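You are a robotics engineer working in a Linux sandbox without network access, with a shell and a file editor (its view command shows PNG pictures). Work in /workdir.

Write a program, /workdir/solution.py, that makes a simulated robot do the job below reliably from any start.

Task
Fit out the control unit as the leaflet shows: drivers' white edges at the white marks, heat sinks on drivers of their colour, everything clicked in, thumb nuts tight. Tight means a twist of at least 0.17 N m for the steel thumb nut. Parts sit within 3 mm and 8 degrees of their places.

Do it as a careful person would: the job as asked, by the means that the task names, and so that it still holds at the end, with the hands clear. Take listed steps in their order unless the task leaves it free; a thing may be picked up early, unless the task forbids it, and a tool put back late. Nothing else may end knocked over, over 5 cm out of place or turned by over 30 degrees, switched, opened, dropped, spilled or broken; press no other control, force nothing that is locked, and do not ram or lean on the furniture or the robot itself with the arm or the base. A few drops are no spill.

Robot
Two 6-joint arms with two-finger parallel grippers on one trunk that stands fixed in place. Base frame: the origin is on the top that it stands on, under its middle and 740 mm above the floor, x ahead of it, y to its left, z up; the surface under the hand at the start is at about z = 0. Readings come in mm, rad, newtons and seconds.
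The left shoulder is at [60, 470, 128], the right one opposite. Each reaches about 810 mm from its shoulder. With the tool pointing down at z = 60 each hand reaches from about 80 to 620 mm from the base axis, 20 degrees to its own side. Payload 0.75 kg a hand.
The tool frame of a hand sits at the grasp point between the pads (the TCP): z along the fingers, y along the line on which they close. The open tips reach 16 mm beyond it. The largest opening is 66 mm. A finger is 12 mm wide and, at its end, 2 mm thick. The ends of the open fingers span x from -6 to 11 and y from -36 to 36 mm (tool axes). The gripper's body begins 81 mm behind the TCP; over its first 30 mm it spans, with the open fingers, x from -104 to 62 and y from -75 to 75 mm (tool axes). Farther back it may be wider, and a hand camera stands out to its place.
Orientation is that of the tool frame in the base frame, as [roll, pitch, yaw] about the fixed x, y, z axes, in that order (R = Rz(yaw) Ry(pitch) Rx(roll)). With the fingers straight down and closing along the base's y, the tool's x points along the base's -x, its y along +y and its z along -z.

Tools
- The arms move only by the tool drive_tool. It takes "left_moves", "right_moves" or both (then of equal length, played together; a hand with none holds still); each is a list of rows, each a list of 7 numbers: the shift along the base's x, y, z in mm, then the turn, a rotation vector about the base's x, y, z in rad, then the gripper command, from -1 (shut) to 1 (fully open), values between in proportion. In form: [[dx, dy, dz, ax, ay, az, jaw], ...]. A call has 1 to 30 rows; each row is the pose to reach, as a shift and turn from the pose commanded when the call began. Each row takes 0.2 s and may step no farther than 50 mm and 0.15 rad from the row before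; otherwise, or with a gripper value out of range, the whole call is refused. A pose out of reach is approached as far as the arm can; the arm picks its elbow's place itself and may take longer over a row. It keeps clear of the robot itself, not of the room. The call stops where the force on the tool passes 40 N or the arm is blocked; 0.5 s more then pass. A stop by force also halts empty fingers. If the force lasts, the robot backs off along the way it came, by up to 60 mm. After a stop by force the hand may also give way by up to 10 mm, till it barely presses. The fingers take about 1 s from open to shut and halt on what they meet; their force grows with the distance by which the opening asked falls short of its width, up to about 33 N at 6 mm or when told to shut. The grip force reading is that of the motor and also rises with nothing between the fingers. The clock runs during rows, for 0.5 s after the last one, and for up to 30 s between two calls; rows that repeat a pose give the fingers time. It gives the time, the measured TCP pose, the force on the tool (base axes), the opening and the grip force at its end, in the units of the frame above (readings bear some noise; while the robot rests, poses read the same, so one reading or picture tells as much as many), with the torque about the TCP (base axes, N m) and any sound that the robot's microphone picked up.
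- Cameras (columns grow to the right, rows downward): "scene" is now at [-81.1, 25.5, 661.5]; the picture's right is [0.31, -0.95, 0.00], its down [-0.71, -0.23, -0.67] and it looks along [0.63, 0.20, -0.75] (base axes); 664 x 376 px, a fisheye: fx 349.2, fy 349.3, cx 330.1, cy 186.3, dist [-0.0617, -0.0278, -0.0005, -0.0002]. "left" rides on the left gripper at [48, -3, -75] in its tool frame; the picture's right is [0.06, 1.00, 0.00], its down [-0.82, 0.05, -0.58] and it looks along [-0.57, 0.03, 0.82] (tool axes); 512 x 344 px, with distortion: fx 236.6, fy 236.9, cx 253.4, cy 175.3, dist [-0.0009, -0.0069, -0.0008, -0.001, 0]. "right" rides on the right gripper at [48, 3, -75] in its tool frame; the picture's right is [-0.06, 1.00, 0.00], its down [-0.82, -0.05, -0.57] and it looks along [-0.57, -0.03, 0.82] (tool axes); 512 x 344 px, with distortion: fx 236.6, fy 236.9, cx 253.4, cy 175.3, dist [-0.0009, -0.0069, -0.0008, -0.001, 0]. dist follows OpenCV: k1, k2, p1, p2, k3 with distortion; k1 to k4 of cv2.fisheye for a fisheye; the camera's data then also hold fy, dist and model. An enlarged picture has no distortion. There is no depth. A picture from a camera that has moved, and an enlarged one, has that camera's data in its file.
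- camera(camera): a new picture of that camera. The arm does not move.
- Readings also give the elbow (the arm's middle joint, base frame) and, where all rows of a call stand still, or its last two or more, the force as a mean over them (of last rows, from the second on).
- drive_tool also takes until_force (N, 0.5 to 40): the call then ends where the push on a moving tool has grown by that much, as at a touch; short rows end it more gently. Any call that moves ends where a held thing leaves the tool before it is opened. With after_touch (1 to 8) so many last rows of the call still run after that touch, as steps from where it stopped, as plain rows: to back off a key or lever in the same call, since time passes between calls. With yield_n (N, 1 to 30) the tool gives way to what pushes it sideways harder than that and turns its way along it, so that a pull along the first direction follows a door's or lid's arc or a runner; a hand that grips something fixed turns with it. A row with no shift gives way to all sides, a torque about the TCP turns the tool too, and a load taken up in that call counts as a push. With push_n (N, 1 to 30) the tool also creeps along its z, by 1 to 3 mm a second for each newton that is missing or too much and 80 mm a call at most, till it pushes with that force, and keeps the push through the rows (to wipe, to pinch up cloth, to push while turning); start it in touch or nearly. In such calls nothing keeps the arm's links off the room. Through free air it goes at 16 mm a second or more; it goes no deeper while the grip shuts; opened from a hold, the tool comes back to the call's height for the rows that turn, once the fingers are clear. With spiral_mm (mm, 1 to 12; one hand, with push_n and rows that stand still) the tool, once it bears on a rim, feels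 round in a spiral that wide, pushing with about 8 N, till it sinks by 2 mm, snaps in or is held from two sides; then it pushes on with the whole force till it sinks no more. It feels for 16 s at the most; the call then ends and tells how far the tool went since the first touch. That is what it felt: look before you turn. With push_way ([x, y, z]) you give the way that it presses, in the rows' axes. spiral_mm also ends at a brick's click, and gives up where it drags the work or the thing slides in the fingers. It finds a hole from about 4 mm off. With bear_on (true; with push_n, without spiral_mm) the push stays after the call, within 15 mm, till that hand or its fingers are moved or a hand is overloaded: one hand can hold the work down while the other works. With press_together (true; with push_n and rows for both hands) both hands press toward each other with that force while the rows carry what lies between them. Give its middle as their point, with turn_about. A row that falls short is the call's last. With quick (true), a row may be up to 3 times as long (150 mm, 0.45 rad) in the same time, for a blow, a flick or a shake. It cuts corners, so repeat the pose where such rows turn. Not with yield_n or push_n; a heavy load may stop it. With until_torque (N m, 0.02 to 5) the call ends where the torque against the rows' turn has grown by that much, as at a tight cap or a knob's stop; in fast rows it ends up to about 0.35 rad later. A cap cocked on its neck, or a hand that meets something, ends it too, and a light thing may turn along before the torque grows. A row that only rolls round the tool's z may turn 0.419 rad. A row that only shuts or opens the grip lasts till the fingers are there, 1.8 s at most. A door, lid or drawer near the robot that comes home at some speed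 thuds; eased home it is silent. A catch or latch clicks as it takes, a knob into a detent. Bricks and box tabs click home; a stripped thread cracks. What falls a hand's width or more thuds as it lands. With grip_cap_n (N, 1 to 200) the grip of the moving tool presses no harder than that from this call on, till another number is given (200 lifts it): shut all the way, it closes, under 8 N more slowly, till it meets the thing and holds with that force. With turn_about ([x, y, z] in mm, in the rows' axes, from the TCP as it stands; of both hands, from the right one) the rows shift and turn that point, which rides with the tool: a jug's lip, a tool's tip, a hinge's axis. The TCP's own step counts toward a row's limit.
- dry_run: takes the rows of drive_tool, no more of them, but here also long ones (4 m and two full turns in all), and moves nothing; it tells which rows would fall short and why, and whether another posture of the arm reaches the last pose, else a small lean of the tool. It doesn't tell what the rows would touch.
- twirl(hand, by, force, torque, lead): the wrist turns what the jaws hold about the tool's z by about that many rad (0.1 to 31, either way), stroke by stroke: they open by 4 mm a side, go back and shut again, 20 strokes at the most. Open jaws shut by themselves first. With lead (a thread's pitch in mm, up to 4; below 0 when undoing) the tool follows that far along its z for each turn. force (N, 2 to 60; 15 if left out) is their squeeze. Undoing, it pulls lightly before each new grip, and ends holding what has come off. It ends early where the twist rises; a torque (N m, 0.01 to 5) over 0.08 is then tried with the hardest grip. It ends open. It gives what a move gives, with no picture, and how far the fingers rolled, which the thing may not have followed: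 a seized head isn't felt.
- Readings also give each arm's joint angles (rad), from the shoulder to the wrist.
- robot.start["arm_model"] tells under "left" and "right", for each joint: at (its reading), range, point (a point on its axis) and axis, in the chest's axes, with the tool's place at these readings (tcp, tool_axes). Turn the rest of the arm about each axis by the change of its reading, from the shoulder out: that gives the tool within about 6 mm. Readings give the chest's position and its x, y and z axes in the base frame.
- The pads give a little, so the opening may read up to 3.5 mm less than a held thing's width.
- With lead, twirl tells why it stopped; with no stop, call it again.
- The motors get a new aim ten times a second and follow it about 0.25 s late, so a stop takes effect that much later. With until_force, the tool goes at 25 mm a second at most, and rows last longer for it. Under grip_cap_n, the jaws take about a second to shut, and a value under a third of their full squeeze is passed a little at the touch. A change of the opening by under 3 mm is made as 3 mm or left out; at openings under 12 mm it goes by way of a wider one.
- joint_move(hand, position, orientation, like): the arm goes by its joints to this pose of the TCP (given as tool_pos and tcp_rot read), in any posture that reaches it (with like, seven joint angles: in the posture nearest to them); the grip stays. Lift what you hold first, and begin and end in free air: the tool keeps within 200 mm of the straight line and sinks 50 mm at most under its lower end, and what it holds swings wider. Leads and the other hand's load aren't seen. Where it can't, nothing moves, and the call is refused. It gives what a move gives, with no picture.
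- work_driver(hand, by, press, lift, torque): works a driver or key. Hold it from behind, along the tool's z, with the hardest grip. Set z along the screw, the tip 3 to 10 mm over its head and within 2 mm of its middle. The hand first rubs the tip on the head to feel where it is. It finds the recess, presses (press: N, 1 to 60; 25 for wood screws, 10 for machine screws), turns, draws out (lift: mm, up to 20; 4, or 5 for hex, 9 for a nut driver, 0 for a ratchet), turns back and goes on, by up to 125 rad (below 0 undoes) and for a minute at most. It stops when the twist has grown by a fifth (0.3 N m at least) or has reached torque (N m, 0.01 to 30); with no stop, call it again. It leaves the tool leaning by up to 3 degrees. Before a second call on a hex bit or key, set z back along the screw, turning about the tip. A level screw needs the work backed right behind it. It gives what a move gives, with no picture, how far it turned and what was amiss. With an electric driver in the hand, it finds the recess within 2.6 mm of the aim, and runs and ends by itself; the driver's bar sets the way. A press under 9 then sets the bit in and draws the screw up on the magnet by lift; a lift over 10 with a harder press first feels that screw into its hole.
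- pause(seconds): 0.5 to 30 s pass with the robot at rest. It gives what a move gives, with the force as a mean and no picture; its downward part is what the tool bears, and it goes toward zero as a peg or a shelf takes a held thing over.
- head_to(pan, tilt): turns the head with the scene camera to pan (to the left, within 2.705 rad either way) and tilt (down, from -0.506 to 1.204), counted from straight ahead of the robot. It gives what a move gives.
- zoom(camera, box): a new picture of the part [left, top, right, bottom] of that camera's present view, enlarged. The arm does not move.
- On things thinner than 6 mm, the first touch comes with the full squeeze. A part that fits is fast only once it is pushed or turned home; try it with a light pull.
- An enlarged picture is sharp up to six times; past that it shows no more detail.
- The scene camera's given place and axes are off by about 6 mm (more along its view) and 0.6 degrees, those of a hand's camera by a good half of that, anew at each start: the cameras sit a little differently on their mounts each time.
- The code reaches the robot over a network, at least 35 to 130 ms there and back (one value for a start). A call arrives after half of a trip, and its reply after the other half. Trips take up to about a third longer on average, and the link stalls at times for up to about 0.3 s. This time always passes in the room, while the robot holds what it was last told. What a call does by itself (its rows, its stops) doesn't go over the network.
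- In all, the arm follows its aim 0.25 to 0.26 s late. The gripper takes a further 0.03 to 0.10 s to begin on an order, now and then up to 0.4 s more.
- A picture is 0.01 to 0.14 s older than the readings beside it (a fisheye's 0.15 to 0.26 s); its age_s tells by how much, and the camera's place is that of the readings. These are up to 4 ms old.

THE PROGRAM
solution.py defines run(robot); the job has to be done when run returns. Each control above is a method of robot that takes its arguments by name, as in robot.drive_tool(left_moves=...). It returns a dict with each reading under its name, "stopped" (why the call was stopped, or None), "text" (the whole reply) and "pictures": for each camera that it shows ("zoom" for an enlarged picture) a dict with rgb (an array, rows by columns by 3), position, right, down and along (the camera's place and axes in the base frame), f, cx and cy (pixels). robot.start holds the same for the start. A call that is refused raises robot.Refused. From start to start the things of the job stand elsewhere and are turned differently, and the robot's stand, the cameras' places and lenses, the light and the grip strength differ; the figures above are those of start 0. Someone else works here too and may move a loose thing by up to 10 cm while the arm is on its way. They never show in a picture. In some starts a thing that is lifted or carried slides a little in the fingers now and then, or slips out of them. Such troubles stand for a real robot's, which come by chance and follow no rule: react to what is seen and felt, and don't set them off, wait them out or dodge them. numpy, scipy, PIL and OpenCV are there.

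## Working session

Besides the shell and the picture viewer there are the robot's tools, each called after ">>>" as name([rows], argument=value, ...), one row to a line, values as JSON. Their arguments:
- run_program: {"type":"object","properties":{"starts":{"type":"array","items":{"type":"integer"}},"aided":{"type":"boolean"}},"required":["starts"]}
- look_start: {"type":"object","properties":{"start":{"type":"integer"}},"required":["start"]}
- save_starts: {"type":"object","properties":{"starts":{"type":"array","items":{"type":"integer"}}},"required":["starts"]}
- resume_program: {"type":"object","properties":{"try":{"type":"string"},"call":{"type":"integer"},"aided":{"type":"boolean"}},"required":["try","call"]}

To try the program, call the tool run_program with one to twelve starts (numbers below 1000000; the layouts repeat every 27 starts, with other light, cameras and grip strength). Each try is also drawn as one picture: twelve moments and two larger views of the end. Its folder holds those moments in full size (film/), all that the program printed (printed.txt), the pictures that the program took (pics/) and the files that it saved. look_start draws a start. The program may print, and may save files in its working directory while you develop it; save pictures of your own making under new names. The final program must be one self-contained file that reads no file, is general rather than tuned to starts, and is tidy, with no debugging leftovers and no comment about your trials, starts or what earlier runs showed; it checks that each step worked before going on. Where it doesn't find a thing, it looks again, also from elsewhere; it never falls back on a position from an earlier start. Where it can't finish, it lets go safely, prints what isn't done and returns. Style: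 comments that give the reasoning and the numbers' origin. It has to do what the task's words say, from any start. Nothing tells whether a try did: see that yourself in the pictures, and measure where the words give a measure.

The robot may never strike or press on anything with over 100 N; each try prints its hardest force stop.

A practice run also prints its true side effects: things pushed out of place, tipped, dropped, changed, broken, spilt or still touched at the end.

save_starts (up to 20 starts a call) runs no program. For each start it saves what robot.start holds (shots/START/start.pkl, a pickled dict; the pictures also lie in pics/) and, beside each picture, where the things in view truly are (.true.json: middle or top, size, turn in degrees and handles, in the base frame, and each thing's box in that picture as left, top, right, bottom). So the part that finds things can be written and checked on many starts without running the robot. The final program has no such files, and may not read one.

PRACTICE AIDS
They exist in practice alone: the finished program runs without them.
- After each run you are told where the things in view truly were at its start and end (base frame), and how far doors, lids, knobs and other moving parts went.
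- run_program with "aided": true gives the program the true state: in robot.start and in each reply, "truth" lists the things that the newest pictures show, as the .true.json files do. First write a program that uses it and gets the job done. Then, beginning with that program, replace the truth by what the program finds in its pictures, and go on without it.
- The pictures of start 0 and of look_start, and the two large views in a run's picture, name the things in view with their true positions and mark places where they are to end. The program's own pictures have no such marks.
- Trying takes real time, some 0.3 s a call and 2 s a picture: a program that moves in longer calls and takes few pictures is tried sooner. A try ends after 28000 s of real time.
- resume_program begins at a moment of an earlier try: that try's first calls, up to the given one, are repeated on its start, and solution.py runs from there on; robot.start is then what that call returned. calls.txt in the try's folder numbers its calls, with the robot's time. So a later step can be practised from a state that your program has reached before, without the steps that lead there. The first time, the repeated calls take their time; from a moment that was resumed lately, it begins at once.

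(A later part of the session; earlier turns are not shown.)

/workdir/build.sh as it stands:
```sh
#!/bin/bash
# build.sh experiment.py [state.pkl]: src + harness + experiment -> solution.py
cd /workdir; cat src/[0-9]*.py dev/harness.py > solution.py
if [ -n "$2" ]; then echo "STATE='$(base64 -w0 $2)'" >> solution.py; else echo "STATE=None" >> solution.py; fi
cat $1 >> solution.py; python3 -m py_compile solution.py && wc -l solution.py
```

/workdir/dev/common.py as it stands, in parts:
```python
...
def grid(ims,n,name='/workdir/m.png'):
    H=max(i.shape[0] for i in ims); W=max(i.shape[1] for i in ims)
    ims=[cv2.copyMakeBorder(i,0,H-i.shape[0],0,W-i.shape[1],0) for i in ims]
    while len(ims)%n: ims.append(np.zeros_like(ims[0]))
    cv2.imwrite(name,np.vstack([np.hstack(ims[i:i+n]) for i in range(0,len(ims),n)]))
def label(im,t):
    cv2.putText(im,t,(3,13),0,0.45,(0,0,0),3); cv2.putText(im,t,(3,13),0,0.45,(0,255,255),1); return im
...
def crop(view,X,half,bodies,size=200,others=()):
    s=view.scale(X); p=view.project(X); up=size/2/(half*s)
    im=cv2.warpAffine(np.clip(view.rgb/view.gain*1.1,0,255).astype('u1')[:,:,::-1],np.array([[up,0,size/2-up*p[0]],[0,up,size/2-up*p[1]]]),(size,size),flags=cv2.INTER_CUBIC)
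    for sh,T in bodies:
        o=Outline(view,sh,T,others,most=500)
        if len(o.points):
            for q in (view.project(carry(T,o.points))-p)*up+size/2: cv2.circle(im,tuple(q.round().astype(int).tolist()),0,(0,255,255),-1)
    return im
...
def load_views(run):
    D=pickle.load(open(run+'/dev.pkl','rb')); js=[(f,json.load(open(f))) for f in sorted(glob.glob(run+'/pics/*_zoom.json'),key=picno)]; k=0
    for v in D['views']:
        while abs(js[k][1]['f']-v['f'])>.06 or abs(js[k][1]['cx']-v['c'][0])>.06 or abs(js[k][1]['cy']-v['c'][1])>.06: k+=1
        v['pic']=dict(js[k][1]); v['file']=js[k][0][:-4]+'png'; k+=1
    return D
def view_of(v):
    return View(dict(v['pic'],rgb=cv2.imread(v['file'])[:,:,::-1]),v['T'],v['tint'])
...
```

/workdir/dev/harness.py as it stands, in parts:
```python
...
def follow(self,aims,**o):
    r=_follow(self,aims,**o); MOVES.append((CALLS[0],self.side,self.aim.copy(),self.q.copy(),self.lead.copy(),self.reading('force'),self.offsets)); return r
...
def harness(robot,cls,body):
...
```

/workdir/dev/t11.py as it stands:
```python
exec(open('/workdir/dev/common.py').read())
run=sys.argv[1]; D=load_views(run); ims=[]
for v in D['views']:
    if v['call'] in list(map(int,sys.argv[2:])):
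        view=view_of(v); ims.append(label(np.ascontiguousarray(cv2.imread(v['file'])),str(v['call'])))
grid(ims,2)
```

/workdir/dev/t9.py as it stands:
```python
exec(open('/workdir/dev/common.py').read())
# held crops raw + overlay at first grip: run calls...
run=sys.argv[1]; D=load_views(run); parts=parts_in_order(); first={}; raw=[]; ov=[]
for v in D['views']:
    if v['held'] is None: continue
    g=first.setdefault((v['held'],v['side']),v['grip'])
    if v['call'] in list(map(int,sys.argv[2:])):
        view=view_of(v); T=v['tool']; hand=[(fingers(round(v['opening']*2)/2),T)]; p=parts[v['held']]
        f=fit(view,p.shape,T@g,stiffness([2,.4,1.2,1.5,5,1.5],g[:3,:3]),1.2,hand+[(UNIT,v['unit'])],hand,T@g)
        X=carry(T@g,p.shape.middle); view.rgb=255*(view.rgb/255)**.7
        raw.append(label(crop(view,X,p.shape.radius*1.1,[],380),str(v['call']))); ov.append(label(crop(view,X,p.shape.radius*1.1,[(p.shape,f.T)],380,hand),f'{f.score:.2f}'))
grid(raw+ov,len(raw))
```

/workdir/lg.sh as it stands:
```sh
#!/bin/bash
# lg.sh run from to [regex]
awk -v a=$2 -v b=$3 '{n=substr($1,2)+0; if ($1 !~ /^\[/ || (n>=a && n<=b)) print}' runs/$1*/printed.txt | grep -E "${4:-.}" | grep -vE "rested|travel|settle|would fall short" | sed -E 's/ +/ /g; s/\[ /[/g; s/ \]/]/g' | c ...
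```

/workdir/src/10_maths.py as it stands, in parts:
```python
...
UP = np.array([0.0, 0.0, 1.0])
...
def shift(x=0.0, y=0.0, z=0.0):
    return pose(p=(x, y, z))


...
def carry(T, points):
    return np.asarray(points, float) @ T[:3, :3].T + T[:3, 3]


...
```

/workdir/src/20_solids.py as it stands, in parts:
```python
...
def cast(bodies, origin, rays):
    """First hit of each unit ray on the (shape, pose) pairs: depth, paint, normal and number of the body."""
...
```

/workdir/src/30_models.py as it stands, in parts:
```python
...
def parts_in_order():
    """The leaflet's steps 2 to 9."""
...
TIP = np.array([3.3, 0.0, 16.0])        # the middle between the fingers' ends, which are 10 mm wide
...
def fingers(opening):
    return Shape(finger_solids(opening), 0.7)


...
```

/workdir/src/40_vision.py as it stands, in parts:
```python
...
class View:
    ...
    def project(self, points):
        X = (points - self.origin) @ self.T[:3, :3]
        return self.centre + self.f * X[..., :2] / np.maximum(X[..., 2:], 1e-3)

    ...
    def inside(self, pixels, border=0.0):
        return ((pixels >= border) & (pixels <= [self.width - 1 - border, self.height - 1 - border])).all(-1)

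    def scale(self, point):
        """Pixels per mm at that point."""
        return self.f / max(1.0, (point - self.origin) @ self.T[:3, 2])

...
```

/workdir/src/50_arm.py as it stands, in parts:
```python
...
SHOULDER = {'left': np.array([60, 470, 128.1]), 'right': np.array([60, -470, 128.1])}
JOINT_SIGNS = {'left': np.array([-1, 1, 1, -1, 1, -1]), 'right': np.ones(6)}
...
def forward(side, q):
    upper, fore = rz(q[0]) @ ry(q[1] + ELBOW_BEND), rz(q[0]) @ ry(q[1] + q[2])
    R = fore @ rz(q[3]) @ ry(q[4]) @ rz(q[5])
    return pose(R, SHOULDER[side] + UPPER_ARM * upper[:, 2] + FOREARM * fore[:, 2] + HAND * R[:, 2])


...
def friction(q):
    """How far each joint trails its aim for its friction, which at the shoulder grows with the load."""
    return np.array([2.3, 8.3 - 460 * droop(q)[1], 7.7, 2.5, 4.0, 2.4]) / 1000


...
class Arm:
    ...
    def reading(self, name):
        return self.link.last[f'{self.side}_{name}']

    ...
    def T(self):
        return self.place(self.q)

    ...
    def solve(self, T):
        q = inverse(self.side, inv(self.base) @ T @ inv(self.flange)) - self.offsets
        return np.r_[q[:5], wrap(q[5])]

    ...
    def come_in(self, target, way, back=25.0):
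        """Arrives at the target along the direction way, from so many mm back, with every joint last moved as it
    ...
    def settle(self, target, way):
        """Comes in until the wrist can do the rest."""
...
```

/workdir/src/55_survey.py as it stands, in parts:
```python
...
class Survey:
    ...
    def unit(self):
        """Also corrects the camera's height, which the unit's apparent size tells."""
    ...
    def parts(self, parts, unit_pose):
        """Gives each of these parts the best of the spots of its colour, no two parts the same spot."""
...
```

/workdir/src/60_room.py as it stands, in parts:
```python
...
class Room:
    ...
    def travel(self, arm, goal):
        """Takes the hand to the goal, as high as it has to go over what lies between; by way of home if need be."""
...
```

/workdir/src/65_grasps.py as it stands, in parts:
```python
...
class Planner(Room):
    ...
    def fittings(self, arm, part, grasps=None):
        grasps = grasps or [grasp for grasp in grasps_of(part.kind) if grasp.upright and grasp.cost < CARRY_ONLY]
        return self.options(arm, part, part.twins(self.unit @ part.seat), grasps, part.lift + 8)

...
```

```bash
cd /workdir; rm -f m.png; python3 dev/t11.py runs/026_start1 609 618 639 720; ls runs | head -20; grep -n "relay" -i shots/1/pics/*scene*.true.json | head -3; python3 - <<'E'
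import json,glob
for f in glob.glob('/workdir/shots/1/pics/*scene*.true.json'):
    d=json.load(open(f))
    for t in (d if isinstance(d,list) else d.get('things',d)):
        s=json.dumps(t)
        if 'relay' in s or 'control' in s: print(s[:900])
E
```

```text
002_start0
003_start0
004_start0
005_start0
006_start1
006_start10
006_start16
006_start19
006_start3
006_start6
007_start11
007_start13
008_start13
009_start0
010_start3
011_start3
012_start0
013_start0
014_start0
015_start0
1:{"time_s": 0.0, "things": [{"name": "control unit", "centre": [314.0, 46.0, 47.0], "size": [210.0, 130.0, 94.0], "yaw": -174.0, "tilt": 0, "foot_top_z": [0.0, 94.0], "box": [273, 126, 342, 230]}, {"name": "fan bridge", "centre": [384.0, 280.0, 7.0], "size": [212.0, 50.0, 13.0], "yaw": -92.0, "tilt": 0, "foot_top_z": [0.0, 13.0], "box": [171, 148, 254, 171]}, {"name": "red motor driver", "centre": [166.0, 261.0, 7.0], "size": [18.0, 25.0, 13.0], "yaw": -22.0, "tilt": 0, "foot_top_z": [0.0, 13.0], "box": [195, 237, 210, 251]}, {"name": "green motor driver", "centre": [180.0, 460.0, 7.0], "size": [18.0, 25.0, 13.0], "yaw": 167.0, "tilt": 0, "foot_top_z": [0.0, 13.0], "box": [124, 230, 135, 240]}, {"name": "blue motor driver", "centre": [147.0, 182.0, 7.0], "size": [18.0, 25.0, 13.0], "yaw": -118.0, "tilt": 0, "foot_top_z": [0.0, 13.0], "box": [230, 246, 245, 261]}, {"name": "purple motor driver", "centre": [97.0, 348.0, 7.0], "size": [18.0, 25.0, 13.0], "yaw": 133.0, "tilt": 0, "foot_top_z": [0.0, 13.0], "box": [157, 265, 169, 280]}, {"name": "red heat sink", "centre": [297.0, 353.0, 7.0], "size": [14.0, 14.0, 13.0], "yaw": 80.0, "tilt": 0, "foot_top_z": [0.0, 13.0]}, {"name": "green heat sink", "centre": [240.0, 157.0, 7.0], "size": [14.0, 14.0, 13.0], "yaw": -134.0, "tilt": 0, "foot_top_z":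 [0.0, 13.0]}, {"name": "blue heat sink", "centre": [221.0, 452.0, 7.0], "size": [14.0, 14.0, 13.0], "yaw": 165.0, "tilt": 0, "foot_top_z": [0.0, 13.0], "box": [132, 214, 140, 224]}, {"name": "purple heat sink", "centre": [308.0, 150.0, 7.0], "size": [14.0, 14.0, 13.0], "yaw": -20.0, "tilt": 0, "foot_top_z": [0.0, 13.0]}, {"name": "red blade fuse", "centre": [366.0, -286.0, 3.0], "size": [5.0, 19.0, 19.0], "yaw": 149.0, "tilt": 90, "foot_top_z": [0.0, 5.0]}, {"name": "blue blade fuse", "centre": [340.0, -93.0, 3.0], "size": [5.0, 19.0, 19.0], "yaw": -143.0, "tilt": 90, "foot_top_z": [0.0, 5.0]}, {"name": "yellow blade fuse", "centre": [186.0, -63.0, 3.0], "size": [5.0, 19.0, 19.0], "yaw": -167.0, "tilt": 90, "foot_top_z": [0.0, 5.0], "box": [353, 233, 364, 243]}, {"name": "relay", "centre": [217.0, -302.0, 15.0], "size": [14.0, 28.0, 30.0], "yaw": -95.0, "tilt": 57, "foot_top_z": [0.0, 30.0], "box": [460, 208, 475, 226]}, {"name": "green terminal block", "centre": [127.0, -354.0, 6.0], "size": [12.0, 22.0, 23.0], "yaw": -167.0, "tilt": 90, "foot_top_z": [0.0, 12.0], "box": [487, 249, 499, 262]}, {"name": "orange terminal block", "centre": [152.0, -196.0, 6.0], "size": [12.0, 22.0, 23.0], "yaw": 56.0, "tilt": 90, "foot_top_z": [0.0, 12.0], "box": [417, 243, 431, 258]}]}
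{"name": "control unit", "centre": [314.0, 46.0, 47.0], "size": [210.0, 130.0, 94.0], "yaw": -174.0, "tilt": 0, "foot_top_z": [0.0, 94.0], "box": [273, 126, 342, 230]}
{"name": "relay", "centre": [217.0, -302.0, 15.0], "size": [14.0, 28.0, 30.0], "yaw": -95.0, "tilt": 57, "foot_top_z": [0.0, 30.0], "box": [460, 208, 475, 226]}
```

View /workdir/m.png

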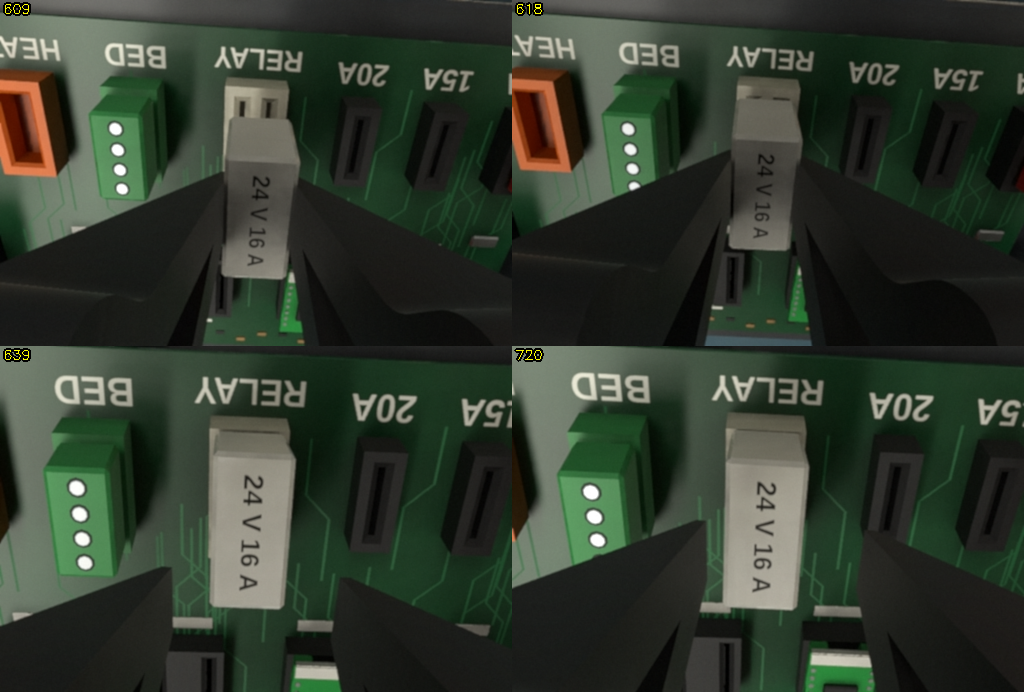

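```bash
cd /workdir; rm -f m.png; cat > dev/t13.py <<'E'
exec(open('/workdir/dev/common.py').read())
# crops of a unit-frame point over all views: run x y z half n
run=sys.argv[1]; P=np.array(list(map(float,sys.argv[2:5]))); half=float(sys.argv[5]); ims=[]
for r in run.split(','):
  D=load_views(r)
  for v in D['views']:
    if v['unit'] is None: continue
    view=view_of(v); X=carry(v['unit'],P)
    if view.inside(view.project(X),60) and view.scale(X)>float(sys.argv[6]) and (X-view.origin)@view.T[:3,2]>30:
        if cast([(fingers(round(v['opening']*2)/2),v['tool'])],view.origin,unit(X-view.origin)[None])[0][0]<1e3: continue
        if v['held'] is not None and parts_in_order()[v['held']].kind=='relay': continue
        ims.append(label(crop(view,X,half,[],330),f"{r[5:8]} {v['call']} {view.scale(X):.1f}"))
print(len(ims)); k=np.linspace(0,len(ims)-1,min(len(ims),8)).astype(int); grid([ims[i] for i in k],4)
E
python3 dev/t13.py runs/025_start1,runs/024_start1,runs/021_start1 4 -30 51 20 3.3
```

```text
5
```

View /workdir/m.png

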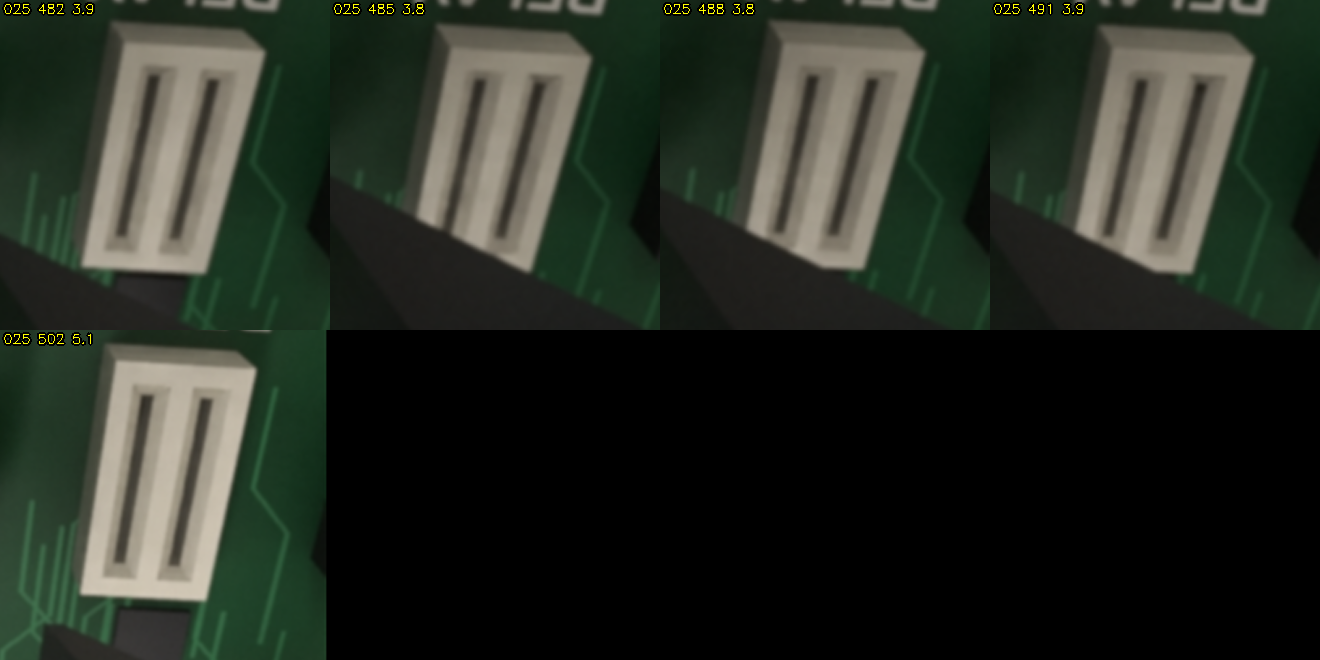

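```bash
cd /workdir; W=150 ./lg.sh 026 500 600 '^\[' | head -50; rm -f m.png; python3 - <<'E'
exec(open('/workdir/dev/common.py').read())
D=load_views('runs/026_start1'); print([(v['call'],v['side'],v['held']) for v in D['views'] if v['call']<610])
ims=[label(np.ascontiguousarray(cv2.imread(v['file'])),str(v['call'])) for v in D['views'] if 570<v['call']<606]
grid(ims[-6:],3)
E
```

```text
[508] see white relay 24 0.0 -0.22 [342.54 -383.19 5.13] moved [-2.96 6.31 -2.87] tilt 6.7
[508] see white relay 300 0.11 -0.01 [343.16 -385.62 15.16] moved [-2.34 3.88 7.16] tilt 0.11
[512] rack 0.82 732 [-2.18 -3.04 3.89 -0. 0. -0.]
[512] see white relay 24 0.42 0.16 [214.61 -302.81 5.24] moved [-9.82 -80.24 -2.76] tilt 10.43
[512] see white relay 300 0.0 0.14 [215.61 -284.57 14.11] moved [-8.82 -62. 6.11] tilt 7.69
[516] rack 0.79 554 [-0.02 -0.06 -1.96 -0. 0. 0.]
[516] see white relay 24 0.39 0.21 [213.11 -303.29 13.76] moved [-4.74 -0.99 5.76] tilt 18.63
[516] see white relay 300 0.58 0.24 [212.85 -303.46 14.01] moved [-5. -1.16 6.01] tilt 28.64
[516] PLAN white relay 3 right 1 20.0 21.48 left 0.0 0.05
[520] rack 0.72 215 [1.25 -0.84 -2.2 0. -0. 0.]
[520] see white relay 24 0.36 0.23 [212.27 -301.84 7.55] moved [-0.58 1.63 -6.45] tilt 3.75
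[520] see white relay 300 0.47 0.23 [212.75 -303.52 15.89] moved [-0.1 -0.05 1.89] tilt 33.53
[524] see white relay 1 0.42 0.25 [212.38 -303.85 14.84] moved [-0.37 -0.33 -1.05] tilt 33.72
[524] see white relay 24 0.3 0.23 [212.2 -302.76 13.45] moved [-0.55 0.76 -2.45] tilt 11.68
[524] see white relay 300 0.35 0.25 [212.54 -303.83 14.9] moved [-0.21 -0.31 -0.99] tilt 34.56
[524] TROUBLE the white relay is not where it was
[546] see white relay 24 0.0 -0.24 [340.39 -384.36 7.] moved [-5.01 5.2 -1.] tilt 0.0
[546] see white relay 300 0.1 -0.01 [338.13 -386.43 14.84] moved [-7.27 3.13 6.84] tilt 2.66
[550] see white relay 24 0.0 -0.22 [341.51 -383.31 7.] moved [-1.6 5.16 -1.] tilt 0.0
[550] see white relay 300 0.11 -0.01 [338.35 -385.89 15.75] moved [-4.76 2.58 7.75] tilt 1.64
[554] see white relay 24 0.05 -0.42 [389.49 -175.39 7.06] moved [0.41 -2.81 -0.94] tilt 6.35
[554] see white relay 300 0.15 -0.25 [385.68 -173.85 13.66] moved [-3.41 -1.27 5.66] tilt 12.47
[558] see white relay 24 0.03 -0.55 [437.06 -216.35 6.79] moved [2. 0.2 -1.21] tilt 3.1
[558] see white relay 300 0.0 0.14 [485.8 -147.79 13.67] moved [50.73 68.76 5.67] tilt 18.69
[562] rack 0.61 755 [0.22 -2.92 3.39 0. -0. -0.]
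[562] see white relay 24 0.41 0.16 [212.52 -302.38 10.69] moved [-11.83 -79.82 2.69] tilt 8.47
[562] see white relay 300 0.0 0.1 [210. -284.31 18.1] moved [-14.35 -61.74 10.1] tilt 21.25
[566] rack 0.78 556 [-2.61 -0.15 -2.18 -0. 0. 0.]
[566] see white relay 24 0.39 0.19 [213.11 -303.04 13.15] moved [-4.66 -0.74 5.15] tilt 15.22
[566] see white relay 300 0.58 0.24 [212.8 -303.28 13.64] moved [-4.97 -0.99 5.64] tilt 28.61
[566] PLAN white relay 3 right 1 20.96 24.23 left 0.0 0.04
[571] rack 0.73 201 [2.4 -0.21 -1.46 0. 0. 0.]
[571] see white relay 24 0.32 0.11 [209.74 -328.26 8.22] moved [-3.06 -24.98 -5.42] tilt 7.17
[571] see white relay 300 0.66 0.21 [212.78 -303.78 15.13] moved [-0.03 -0.5 1.49] tilt 34.28
[574] see white relay 1 0.8 0.23 [213.12 -303.81 15.14] moved [0.34 -0.03 0.01] tilt 34.12
[579] at part [0.21 0.13 0.64 0.11 -0. -0.01] [-0.2, 1.6, 3.0]
[580] shut 26.9 33.4 [0.2 0.23 0.78 0.13 -0.05 -0.03]
[582] held white relay 0.76 714 [0.14 -1.01 -0.14 0.26 -0.55 -0.02] opening 26.9
[586] held white relay 0.53 728 [-0.95 -0.72 0.57 0.29 -0.38 0.06] opening 26.9
[586] held again 0.54 730 [-1.08 -0.75 0.9 0.5 -0.39 0.11]
[591] giver 0.31 614 [-1.05 0.26 -1.95 0.02 -0.02 0.3]
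[591] given 0.71 463 [0.19 -0.24 1. 0.23 0.01 -0.05]
[593] giver 0.24 341 [-0.52 0.45 -1.53 0.12 -0.06 -0.64]
[593] given 0.7 459 [0.09 -0.36 0.49 0.16 0.14 -0.05]
[595] giver 0.29 349 [-0.7 0.41 -1.23 0.08 -0.02 -0.59]
[595] given 0.7 459 [0.38 -0.36 0.61 0.2 0.21 -0.01]
[599] at part [-0.1 0.88 -0.28 -0.16 0.28 0.13] [-2.1, 5.4, 0.3]
[600] shut 12.8 33.0 [0.34 1.15 0.41 -0.16 0.28 0.13]
[(508, 'right', None), (512, 'right', None), (516, 'right', None), (520, 'right', None), (524, 'right', None), (546, 'right', None), (550, 'right', None), (554, 'right', None), (558, 'right', None), (562, 'right', None), (566, 'right', None), (571, 'right', None), (574, 'right', None), (582, 'right', 11), (586, 'right', 11), (591, 'left', None), (593, 'left', None), (595, 'left', None), (604, 'left', 11), (609, 'left', 11)]
```

View /workdir/m.png

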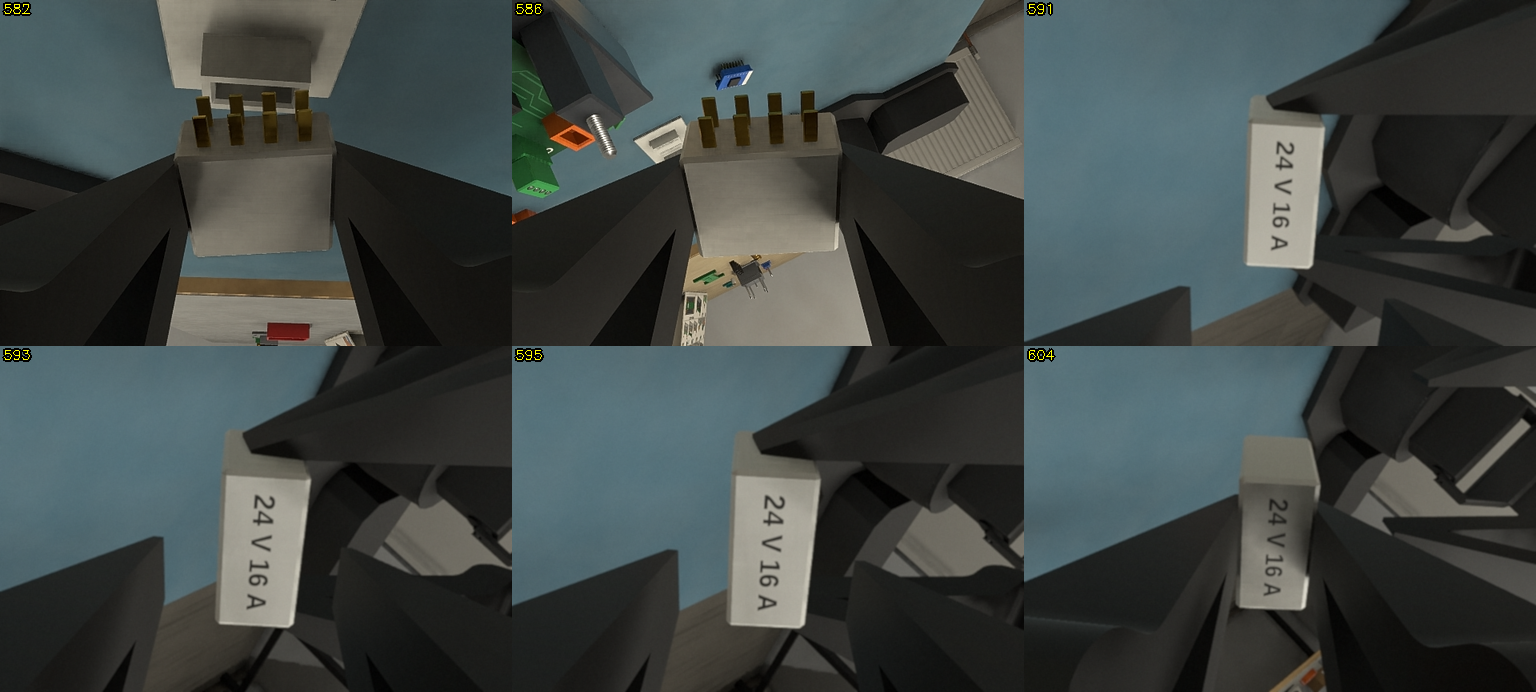

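```bash
cd /workdir; rm -f m.png; python3 dev/t9.py runs/026_start1 604 609 615 626; W=150 ./lg.sh 026 720 1000 '^\[' | grep -E "height|press|seated|TROUBLE|HEARD|at part|shut" | head -60
```

```text
[720] seated white relay 0.6 545 [-0.13 -1.06 2.95 5.78 1.12 -0.5]
[726] press 4 [-4.2, 6.7, 3.5] [296.36 91.96 78.36]
[727] press 10 [0.1, -0.1, 13.5] [296.44 92.09 78.25]
[728] press 16 [1.4, -1.1, 19.9] [296.45 92.06 78.26]
[729] press 21 [2.9, -2.3, 26.6] [296.53 92.15 78.25]
[730] press 26 [1.3, -0.2, 29.0] [296.53 92.25 78.25]
[731] press 30 [3.8, -5.4, 34.0] [296.64 92.25 78.25]
[734] TROUBLE the white relay has not clicked in
[748] at part [1.91 -0.43 0.13 2.52 -2.77 0.26] [1.2, -0.5, 3.2]
[749] shut 12.9 33.0 [1.9 -0.23 0.24 2.56 -2.8 0.23]
[754] TROUBLE the unit is not where it was
[775] TROUBLE the unit is not where it was
[796] TROUBLE the unit is not where it was
[817] TROUBLE the unit is not where it was
[848] height [-0.01 0.06 6.83 1.07 -0.09 0.9] [-2.0, 2.3, 4.3]
[848] height [-0.01 0.06 6.83 1.07 -0.09 0.9] [-2.0, 2.3, 4.3]
[849] height [0.14 0.22 6.88 0.99 -0.09 -0.21] [-4.2, 6.2, 1.5]
[851] press 4 [1.4, -3.4, 6.8] [290.58 105. 77.17]
[852] press 8 [0.5, -1.0, 7.3] [290.48 105.2 77.16]
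[852] height [-0.1 1.05 5.11 1.29 -0.04 -0.26] [0.5, -1.0, 7.3]
[855] press 8 [6.3, -6.8, 30.8] [291.32 106.65 75.48]
[856] press 13 [3.1, -4.5, 33.6] [291.24 106.84 75.39]
[857] press 18 [2.4, -5.1, 35.1] [290.91 107.17 75.38]
[858] height [-0.38 -0.02 3.38 7.31 2.69 1.67] [4.7, -6.2, 15.1]
[861] TROUBLE the unit is not where it was
[883] TROUBLE the white relay is not where it was
```

View /workdir/m.png

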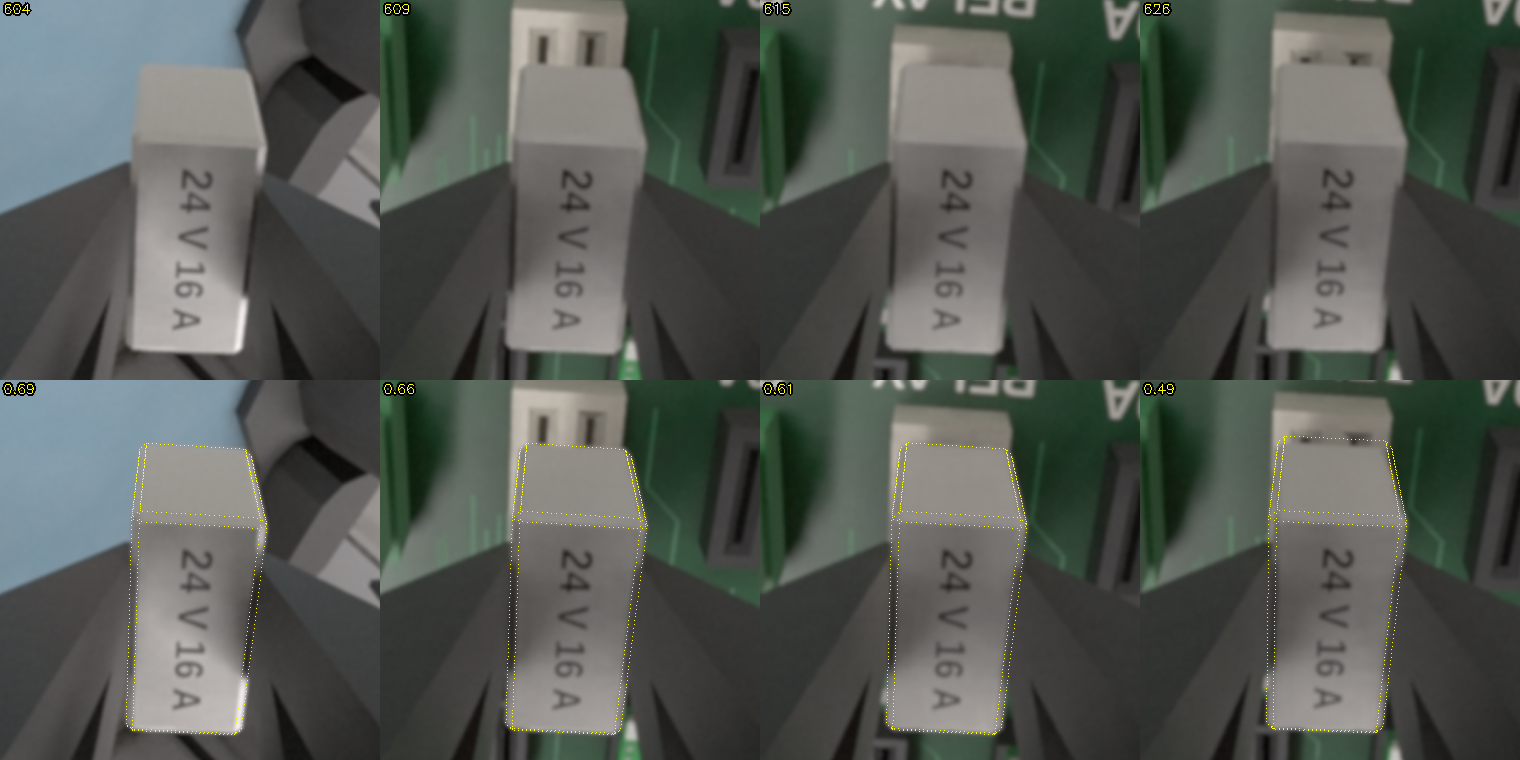

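```bash
cd /workdir; cat > dev/t14.py <<'E'
exec(open('/workdir/dev/common.py').read())
D=pickle.load(open(sys.argv[1]+'/dev.pkl','rb')); a,b=map(int,sys.argv[2:4]); last=None
np.set_printoptions(precision=1,suppress=True,linewidth=200)
for c,side,aim,q,lead,F,off in D['moves']:
    if a<=c<=b:
        T=forward(side,q+off); p=carry(T,TIP); r=unit((p-SHOULDER[side])*[1,1,0]); t=np.cross(UP,r)
        if last is not None: print(c,'daim',(aim-last[0])*1e3,'dq',(q-last[1])*1e3,'aim-q',(aim-q)*1e3,'lead',lead[:3],'move r,t,z',np.array([(p-last[2])@r,(p-last[2])@t,(p-last[2])[2]]))
        last=aim,q,p
print(friction(q)*1e3,q)
E
python3 dev/t14.py runs/026_start1 690 717 | sed -E 's/ +/ /g; s/\[ /[/g'; echo;  python3 dev/t14.py runs/026_start1 606 636 | sed -E 's/ +/ /g; s/\[ /[/g'
```

```text
691 daim [0. 13.1 -11. -44.8 13.3 0. ] dq [-10.6 16.5 -24.7 -46. 23.2 0.3] aim-q [9.4 -8.2 12.4 -4.5 -6.5 3.4] lead [1. -0.2 1. ] move r,t,z [27.7 -945.6 1.7]
692 daim [-1001.3 717.1 -370.6 69.6 -383.6 438.8] dq [-990.4 693.6 -352.8 63. -392.7 434.6] aim-q [-1.5 15.3 -5.3 2. 2.6 7.6] lead [-1. 1. -1.] move r,t,z [-474. 317.1 -133.7]
693 daim [2.7 39.3 53.2 2.9 -69.3 1.3] dq [1.1 36.8 41.6 5. -70.4 8.1] aim-q [0.1 17.9 6.3 -0. 3.7 0.8] lead [1. 1. 1.] move r,t,z [2. 1.4 -28.4]
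695 daim [2.3 5.8 8.8 -10.8 -10.9 -7. ] dq [0.2 0.6 9.9 -10. -6.5 -4.8] aim-q [2.2 23.1 5.2 -0.9 -0.7 -1.4] lead [1. 1. 1.] move r,t,z [-1.7 -1.9 -3.2]
696 daim [-0. 0. -0. 7.7 10.6 6.5] dq [0.9 2.5 2.5 1. 7. 0.9] aim-q [1.2 20.6 2.7 5.9 2.9 4.2] lead [1. 1. 1.] move r,t,z [-2.4 0.7 -1.9]
698 daim [0. -0. 0.1 -7.3 -17.8 6.4] dq [0.2 2.8 -0.5 0. -7.2 8.2] aim-q [1. 17.8 3.3 -1.4 -7.7 2.3] lead [1. 1. 1.] move r,t,z [1.6 0.1 -1.1]
699 daim [0. -0. 0. -0.7 -2.6 -7.6] dq [-0.5 -0.5 2.1 -0. -7.6 -5.5] aim-q [1.5 18.2 1.2 -2.1 -2.6 0.3] lead [1. 1. 1.] move r,t,z [1. -0.3 -0.4]
701 daim [0. 0. -0. -1.3 11.7 -1.4] dq [-0.2 0.5 0. -1. 11.5 -0.2] aim-q [1.7 17.8 1.1 -2.4 -2.4 -0.9] lead [1. 1. 1.] move r,t,z [-2.5 -0.3 -0.3]
702 daim [-0. -0. 0.1 7.4 -15.7 -4.3] dq [-0.1 -0. -0.8 3. -14.2 -9.1] aim-q [1.8 17.7 2. 2. -3.9 3.9] lead [1. 1. 1.] move r,t,z [3.3 0.5 0.3]
704 daim [0. 0. -0.1 -7.6 13.6 12.7] dq [0.7 1.8 -0.2 -7. 14.5 16.7] aim-q [1.1 16. 2.1 1.4 -4.7 -0.1] lead [1. 1. 1.] move r,t,z [-3.1 -1. -0.8]
705 daim [-0. -0.1 0.1 10.6 -16.8 -14. ] dq [-0. -0.6 1.2 5. -16.6 -12. ] aim-q [1.1 16.6 1. 7. -4.9 -2.1] lead [1. 1. 1.] move r,t,z [3.2 0.9 -0. ]
707 daim [0. 0. -0.1 -7. 14.5 10.4] dq [-0.3 -0.3 1.2 -3. 1.1 8.7] aim-q [1.4 17. -0.3 3.1 8.5 -0.4] lead [1. 1. 1.] move r,t,z [-0.6 -0.7 -0.2]
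708 daim [-0. 0. -0. 9.3 3.8 -11.1] dq [0.2 -0.5 1.5 3. 4. -8.8] aim-q [1.2 17.5 -1.8 9.3 8.4 -2.7] lead [1. 1. 1.] move r,t,z [-1.3 0.7 -0.2]
710 daim [0. 1.5 2.5 -1. -14.1 11.6] dq [-0.1 1.1 -0.9 -0. 1.9 7. ] aim-q [1.3 17.9 1.6 8.4 -7.6 1.9] lead [1. 1. 1.] move r,t,z [-0.2 -0. -0.2]
711 daim [0.1 4.5 7.5 0. -14.3 -6.3] dq [-2.8 1.3 3.6 4. -15.9 -0.7] aim-q [4.1 21.1 5.5 4.4 -6.1 -3.7] lead [1. 1. 1.] move r,t,z [2.3 -0.5 -1.5]
712 daim [-3.8 5.3 -0.4 -5.7 6.5 3.7] dq [0.5 1. -0.5 0. 1.5 0.5] aim-q [-0.2 25.4 5.6 -1.3 -1. -0.6] lead [-0.6 1. 0.9] move r,t,z [-0.2 0.3 -0.3]
713 daim [0.3 6.8 5.1 -1.1 0.4 -0. ] dq [0.6 -0.5 1.1 -2. -0.6 0.6] aim-q [-0.4 32.7 9.5 -0.4 0. -1.2] lead [-0.5 1. 1. ] move r,t,z [-0.2 -0.1 -0.1]
714 daim [0.4 -32.7 -9.5 0.4 -0. 1.2] dq [1.1 0.3 -0.4 -3. 0.2 2.1] aim-q [-1.1 -0.3 0.4 3. -0.2 -2.1] lead [-0.3 -0.7 -0.2] move r,t,z [0.1 -0.1 -0. ]
715 daim [0. 0. 0. 0. 0. 0.] dq [4.8 -24.7 47.5 -4. -49.8 8.8] aim-q [-6. 24.4 -47.1 7. 49.7 -11. ] lead [0. 0. 0.] move r,t,z [-2.9 1.4 -2.4]
716 daim [6.7 8.4 57.4 -8.1 -47.5 10.9] dq [5. -18. 31.4 -7. -38.5 7. ] aim-q [-4.3 50.8 -21.2 5.8 40.7 -7. ] lead [1. 0.4 1. ] move r,t,z [-0.8 0.8 -0.7]
717 daim [4.3 -50.8 21.2 -5.8 -40.7 7. ] dq [4.8 -17.7 30.1 -12. -40.4 16.8] aim-q [-4.8 17.7 -30.1 12. 40.4 -16.8] lead [1. -1. 1.] move r,t,z [-0. -0.1 -0.3]
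[2.3 19.9 7.7 2.5 4. 2.4] [-0.9 0.4 1.4 -0.1 1.5 -1.3]

608 daim [2.7 37.6 55. 2.7 -68.7 1.9] dq [0.9 36.1 59.4 4. -75.4 -1.1] aim-q [4.1 21.6 8.2 0.7 -1. 3.2] lead [1. 1. 1.] move r,t,z [-0.9 1.2 -34.3]
610 daim [-1.7 3.7 10.3 3. -9.9 -10.2] dq [1.7 2.7 16.3 0. -8. -1.4] aim-q [0.7 22.5 2.3 3.6 -2.9 -5.6] lead [1. 1. 1.] move r,t,z [-3.2 0.8 -6. ]
611 daim [0. -0. 0. -0.2 -4.6 -2.6] dq [0.3 0.9 -0.1 0. -2.8 -4.7] aim-q [0.5 21.6 2.4 3.4 -4.7 -3.5] lead [1. 1. 1.] move r,t,z [0.6 0.1 -0.4]
613 daim [0. 0. -0. -8.4 -3. 14.6] dq [0.4 1.3 2.6 -6. -7.9 9.4] aim-q [0.1 20.3 -0.1 0.9 0.2 1.7] lead [1. 1. 1.] move r,t,z [0.9 -1.1 -1.4]
614 daim [-0. 0. -0. 8.6 1.2 -6.6] dq [-1. 0.8 0.5 6. 1.7 -8. ] aim-q [1.1 19.5 -0.7 3.6 -0.3 3.1] lead [1. 1. 1.] move r,t,z [-0.6 0.8 -0.5]
616 daim [0. 0. -0. -7.9 -1.2 11.5] dq [0.3 1.1 -0.7 -2. 1.6 8.3] aim-q [0.8 18.4 0. -2.3 -3.2 6.3] lead [1. 1. 1.] move r,t,z [-0.2 -0.3 -0.3]
617 daim [-0. -0. 0. 1. -3. -8.5] dq [1.1 0.8 -1. -7. -0.8 -0.9] aim-q [-0.3 17.6 1. 5.7 -5.3 -1.3] lead [1. 1. 1.] move r,t,z [0.4 -1. -0.1]
619 daim [-0. -0. -0. 8.2 -1.9 8.1] dq [0.2 -1.1 3.7 10. -8.6 2.2] aim-q [-0.5 18.7 -2.7 3.9 1.4 4.6] lead [1. 1. 1.] move r,t,z [0.8 2.2 -0.6]
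620 daim [0. 0. -0. -9.6 9.3 0.2] dq [2.9 1.1 -1.3 -7. 5.2 5.9] aim-q [-3.4 17.6 -1.4 1.2 5.5 -1.2] lead [1. 1. 1.] move r,t,z [-0.8 -0.1 -0.1]
622 daim [-11. -20.6 14.6 35.4 -11.9 -26.4] dq [-15.6 -21.9 6.5 34.9 -1.5 -30.5] aim-q [1.2 18.9 6.7 1.7 -4.9 2.9] lead [1. 1. 1.] move r,t,z [-0.4 -0. 8.5]
624 daim [1.2 5.3 9.4 -8.4 -14.2 4.6] dq [0.4 4.6 8.2 -1. -11.8 0.3] aim-q [2. 19.6 7.9 -5.7 -7.3 7.2] lead [1. 1. 1.] move r,t,z [-0.1 -0. -4.5]
625 daim [0. -0. 0. -2.5 -2.4 3.4] dq [0.2 1. 0.6 -7. -6.6 1.3] aim-q [1.8 18.6 7.3 -1.2 -3.1 9.3] lead [1. 1. 1.] move r,t,z [1.2 -1.4 -0.7]
627 daim [0.1 4. 7.6 -1. -14.1 14. ] dq [-0.3 3.4 5.2 -2. -10.6 17.6] aim-q [2.2 19.2 9.7 -0.2 -6.6 5.6] lead [1. 1. 1.] move r,t,z [0.6 -0.5 -3.1]
628 daim [0. 2.6 4.8 7.4 -6.3 -10.5] dq [0.1 0.6 6.8 2. -8.4 -6.9] aim-q [2.1 21.3 7.7 5.1 -4.5 2. ] lead [1. 1. 1.] move r,t,z [-0.3 0.4 -2.2]
629 daim [0.1 3.5 6.2 0.3 -9.7 1. ] dq [0. -1.3 2.1 0. -2.8 -0. ] aim-q [2.1 26.1 11.7 5.4 -11.4 3. ] lead [1. 1. 1.] move r,t,z [0. -0. 0.]
630 daim [-1.8 1.1 -6.6 -7.8 11.6 -3. ] dq [0. 0. 0. 0. 0. 0.] aim-q [0.4 27.1 5.1 -2.5 0.2 -0. ] lead [0.2 1. 0.1] move r,t,z [0. 0. 0.]
631 daim [0.4 7. 5.1 -2.5 0.2 -0. ] dq [2.8 -0.1 0. -6. 0. 0.8] aim-q [-2.1 34.2 10.2 1.1 0.4 -0.8] lead [0.4 1. 0.8] move r,t,z [-0. 0.1 -0. ]
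632 daim [2.1 -34.2 -10.2 -1.1 -0.4 0.8] dq [0.1 0.1 -0.2 -1. 0.1 1.1] aim-q [-0.1 -0.1 0.2 1. -0.1 -1.1] lead [1. -0.7 -0.5] move r,t,z [0. -0.1 -0. ]
633 daim [0. 0. 0. 0. 0. 0.] dq [6.1 -23.3 45.7 -7. -45.4 19.1] aim-q [-6.2 23.2 -45.5 8. 45.3 -20.2] lead [0. 0. 0.] move r,t,z [-2.9 1.4 -2.3]
634 daim [6.9 10.7 55.7 -10.6 -43.7 20.2] dq [5.5 -12.8 25.4 -9. -33.6 7.5] aim-q [-4.8 46.7 -15.2 6.4 35.2 -7.5] lead [1. 0.5 1. ] move r,t,z [0. 0.7 -1.3]
636 daim [4. -44.5 12.6 -6.4 -31.8 8.7] dq [-0.8 1. -0.5 0. 0.6 1.2] aim-q [0. 1.3 -2.1 -0. 2.8 0. ] lead [0. 0. 0.] move r,t,z [-0. -0.4 -0.3]
[2.3 19.9 7.7 2.5 4. 2.4] [-0.9 0.4 1.4 -0.1 1.5 -1.3]
```

```bash
cd /workdir; cat > dev/x_stick.py <<'E'
def body(room):
    LIMIT[0]=2000
    arm=room.arms[0]; part=room.parts[11]; o=room.fittings(arm,part)[0]
    target=shift(z=40)@o.T@o.grasp.T
    room.travel(arm,arm.solve(shift(z=30)@target)); arm.settle(target,-UP)
    def raw(): return np.array(arm.reading('joint angles'))[[0,1,3,4,5,6]]*JOINT_SIGNS[arm.side]
    for j,stp in ((4,2),(3,2),(0,1),(2,2),(1,4)):
        arm.come_in(target,-UP); a0=arm.q.copy(); q0=arm.q.copy(); out=[]
        if j!=1: a0[1]=arm.aim[1]-0.01
        for k in list(range(0,13))+list(range(11,-13,-1)):
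            a=a0.copy(); a[j]+=k*stp*1e-3; arm.follow([a]); out.append(round((arm.q[j]-q0[j])*1e3,1))
        print('STAIR',j,stp,out,'others',(arm.q-q0)*1e3)
    # repeatability of come_in
    for rep in range(8):
        arm.come_in(target,-UP); print('COME',(arm.q-arm.solve(target))*1e3,carry(arm.T,TIP)-carry(target,TIP))
def run(robot): harness(robot,Job,body)
E
./build.sh dev/x_stick.py runs/025_start1/state_503.pkl
```

```text
2052 solution.py
```

>>> resume_program(try="025_start1", call=503)

```text
start 1: the program ran to its end; ended at 767 s after 200 calls; force stops 0; side effects: none; picture: runs/027_start1/film.png
truly, at the start (base frame, mm): control unit middle [314.0, 46.0, 47.0], turned -174.0 degrees; fan bridge middle [384.0, 280.0, 7.0], turned -92.0 degrees; red motor driver middle [166.0, 261.0, 7.0], turned -22.0 degrees; green motor driver middle [180.0, 460.0, 7.0], turned 167.0 degrees; blue motor driver middle [147.0, 182.0, 7.0], turned -118.0 degrees; purple motor driver middle [97.0, 348.0, 7.0], turned 133.0 degrees; red heat sink middle [297.0, 353.0, 7.0], turned 80.0 degrees; green heat sink middle [240.0, 157.0, 7.0], turned -134.0 degrees; blue heat sink middle [221.0, 452.0, 7.0], turned 165.0 degrees; purple heat sink middle [308.0, 150.0, 7.0], turned -20.0 degrees; red blade fuse middle [366.0, -286.0, 3.0], turned 149.0 degrees; blue blade fuse middle [340.0, -93.0, 3.0], turned -143.0 degrees; yellow blade fuse middle [186.0, -63.0, 3.0], turned -167.0 degrees; relay middle [217.0, -302.0, 15.0], turned -95.0 degrees; green terminal block middle [127.0, -354.0, 6.0], turned -167.0 degrees; orange terminal block middle [152.0, -196.0, 6.0], turned 56.0 degrees
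truly, at the end (base frame, mm): control unit middle [314.0, 48.0, 47.0], turned -174.0 degrees; fan bridge middle [384.0, 280.0, 7.0], turned -92.0 degrees; red motor driver middle [370.0, 32.0, 52.0], turned -174.0 degrees; green motor driver middle [334.0, 28.0, 52.0], turned -175.0 degrees; blue motor driver middle [147.0, 182.0, 7.0], turned -118.0 degrees; purple motor driver middle [97.0, 348.0, 7.0], turned 133.0 degrees; red heat sink middle [370.0, 31.0, 65.0], turned -174.0 degrees; blue heat sink middle [221.0, 452.0, 7.0], turned 165.0 degrees; red blade fuse middle [380.0, 87.0, 56.0], turned 6.0 degrees; blue blade fuse middle [340.0, -93.0, 3.0], turned -143.0 degrees; yellow blade fuse middle [186.0, -63.0, 3.0], turned -167.0 degrees; relay middle [217.0, -302.0, 15.0], turned -95.0 degrees; green terminal block middle [274.0, 74.0, 57.0], turned 6.0 degrees; orange terminal block middle [152.0, -196.0, 6.0], turned 56.0 degrees; steel thumb nut middle [391.0, -172.0, 7.0], turned 92.0 degrees; steel thumb nut middle [438.0, -214.0, 7.0], turned -66.0 degrees
.8), np.float64(0.8), np.float64(2.3), np.float64(3.3), np.float64(3.7), np.float64(6.8), np.float64(10.7), np.float64(10.7), np.float64(9.1), np.float64(9.4), np.float64(10.1), np.float64(12.5), np.float64(16.2), np.float64(16.0), np.float64(14.6), np.float64(15.0), np.float64(15.0), np.float64(9.2), np.float64(7.0), np.float64(3.6), np.float64(1.0), np.float64(3.7), np.float64(2.7), np.float64(1.7), np.float64(1.0), np.float64(-1.3), np.float64(-2.2), np.float64(-6.1), np.float64(-8.3), np.float64(-7.1), np.float64(-8.1), np.float64(-12.5), np.float64(-19.8), np.float64(-17.8), np.float64(-17.8), np.float64(-18.3), np.float64(-19.3)] others [  1.95   3.06 -19.35  -6.01   1.29   1.95]
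[658]       rested [-4.38 -0.21 -3.85  2.72  3.48 -4.63]
STAIR 1 4 [np.float64(-1.2), np.float64(-1.1), np.float64(-0.4), np.float64(-0.3), np.float64(0.1), np.float64(4.8), np.float64(3.5), np.float64(5.5), np.float64(16.4), np.float64(16.6), np.float64(27.0), np.float64(29.6), np.float64(31.7), np.float64(32.1), np.float64(32.4), np.float64(33.3), np.float64(30.5), np.float64(30.5), np.float64(30.8), np.float64(30.1), np.float64(30.3), np.float64(29.0), np.float64(29.0), np.float64(26.3), np.float64(24.8), np.float64(19.3), np.float64(17.6), np.float64(13.2), np.float64(14.0), np.float64(-0.2), np.float64(0.3), np.float64(-1.9), np.float64(-4.4), np.float64(-17.6), np.float64(-17.9), np.float64(-20.2), np.float64(-23.0)] others [ -1.94 -22.96  -8.68  -0.99   6.64  -1.93]
[696]       rested [  0.39  -7.8   14.58   0.74 -10.43   3.12]
COME [ -0.39   7.74 -14.58  -0.74  10.43  -3.12] [ 0.53 -1.48  0.67]
[697]       rested [  1.17   8.5  -14.49  -1.3    9.47  -2.08]
COME [-1.17 -8.43 14.49  1.3  -9.47  2.08] [-1.15  1.31 -0.32]
[698]       rested [-0.11 -8.1  13.69  3.73 -9.25  5.64]
COME [  0.11   8.04 -13.69  -3.73   9.25  -5.64] [ 0.18 -1.71  0.26]
[699]       rested [-1.41  1.31 -1.51  0.68 -0.38 -3.66]
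COME [ 1.41 -1.3   1.51 -0.68  0.38  3.66] [0.19 0.68 0.16]
[700]       rested [ 0.07  1.93 -1.38 -2.33  3.88 -3.18]
COME [-0.07 -1.92  1.38  2.33 -3.88  3.18] [ 0.68 -0.18  0.49]
[701]       rested [ 1.97 -0.78 -4.71 -1.31  1.91  1.71]
COME [-1.97  0.79  4.71  1.31 -1.91 -1.71] [-1.03  0.4  -1.74]
[702]       rested [ 0.04 -4.37  8.84  2.73 -5.1  -1.22]
COME [-0.04  4.33 -8.84 -2.73  5.1   1.22] [ 0.15 -1.34  0.57]
[703]       rested [-1.77 -0.13 -0.94  0.67 -0.51  3.98]
COME [ 1.77  0.13  0.94 -0.67  0.51 -3.98] [ 0.36  0.68 -0.34]
[703] END real 90.77 cpu 1.62 sim 767.2
```

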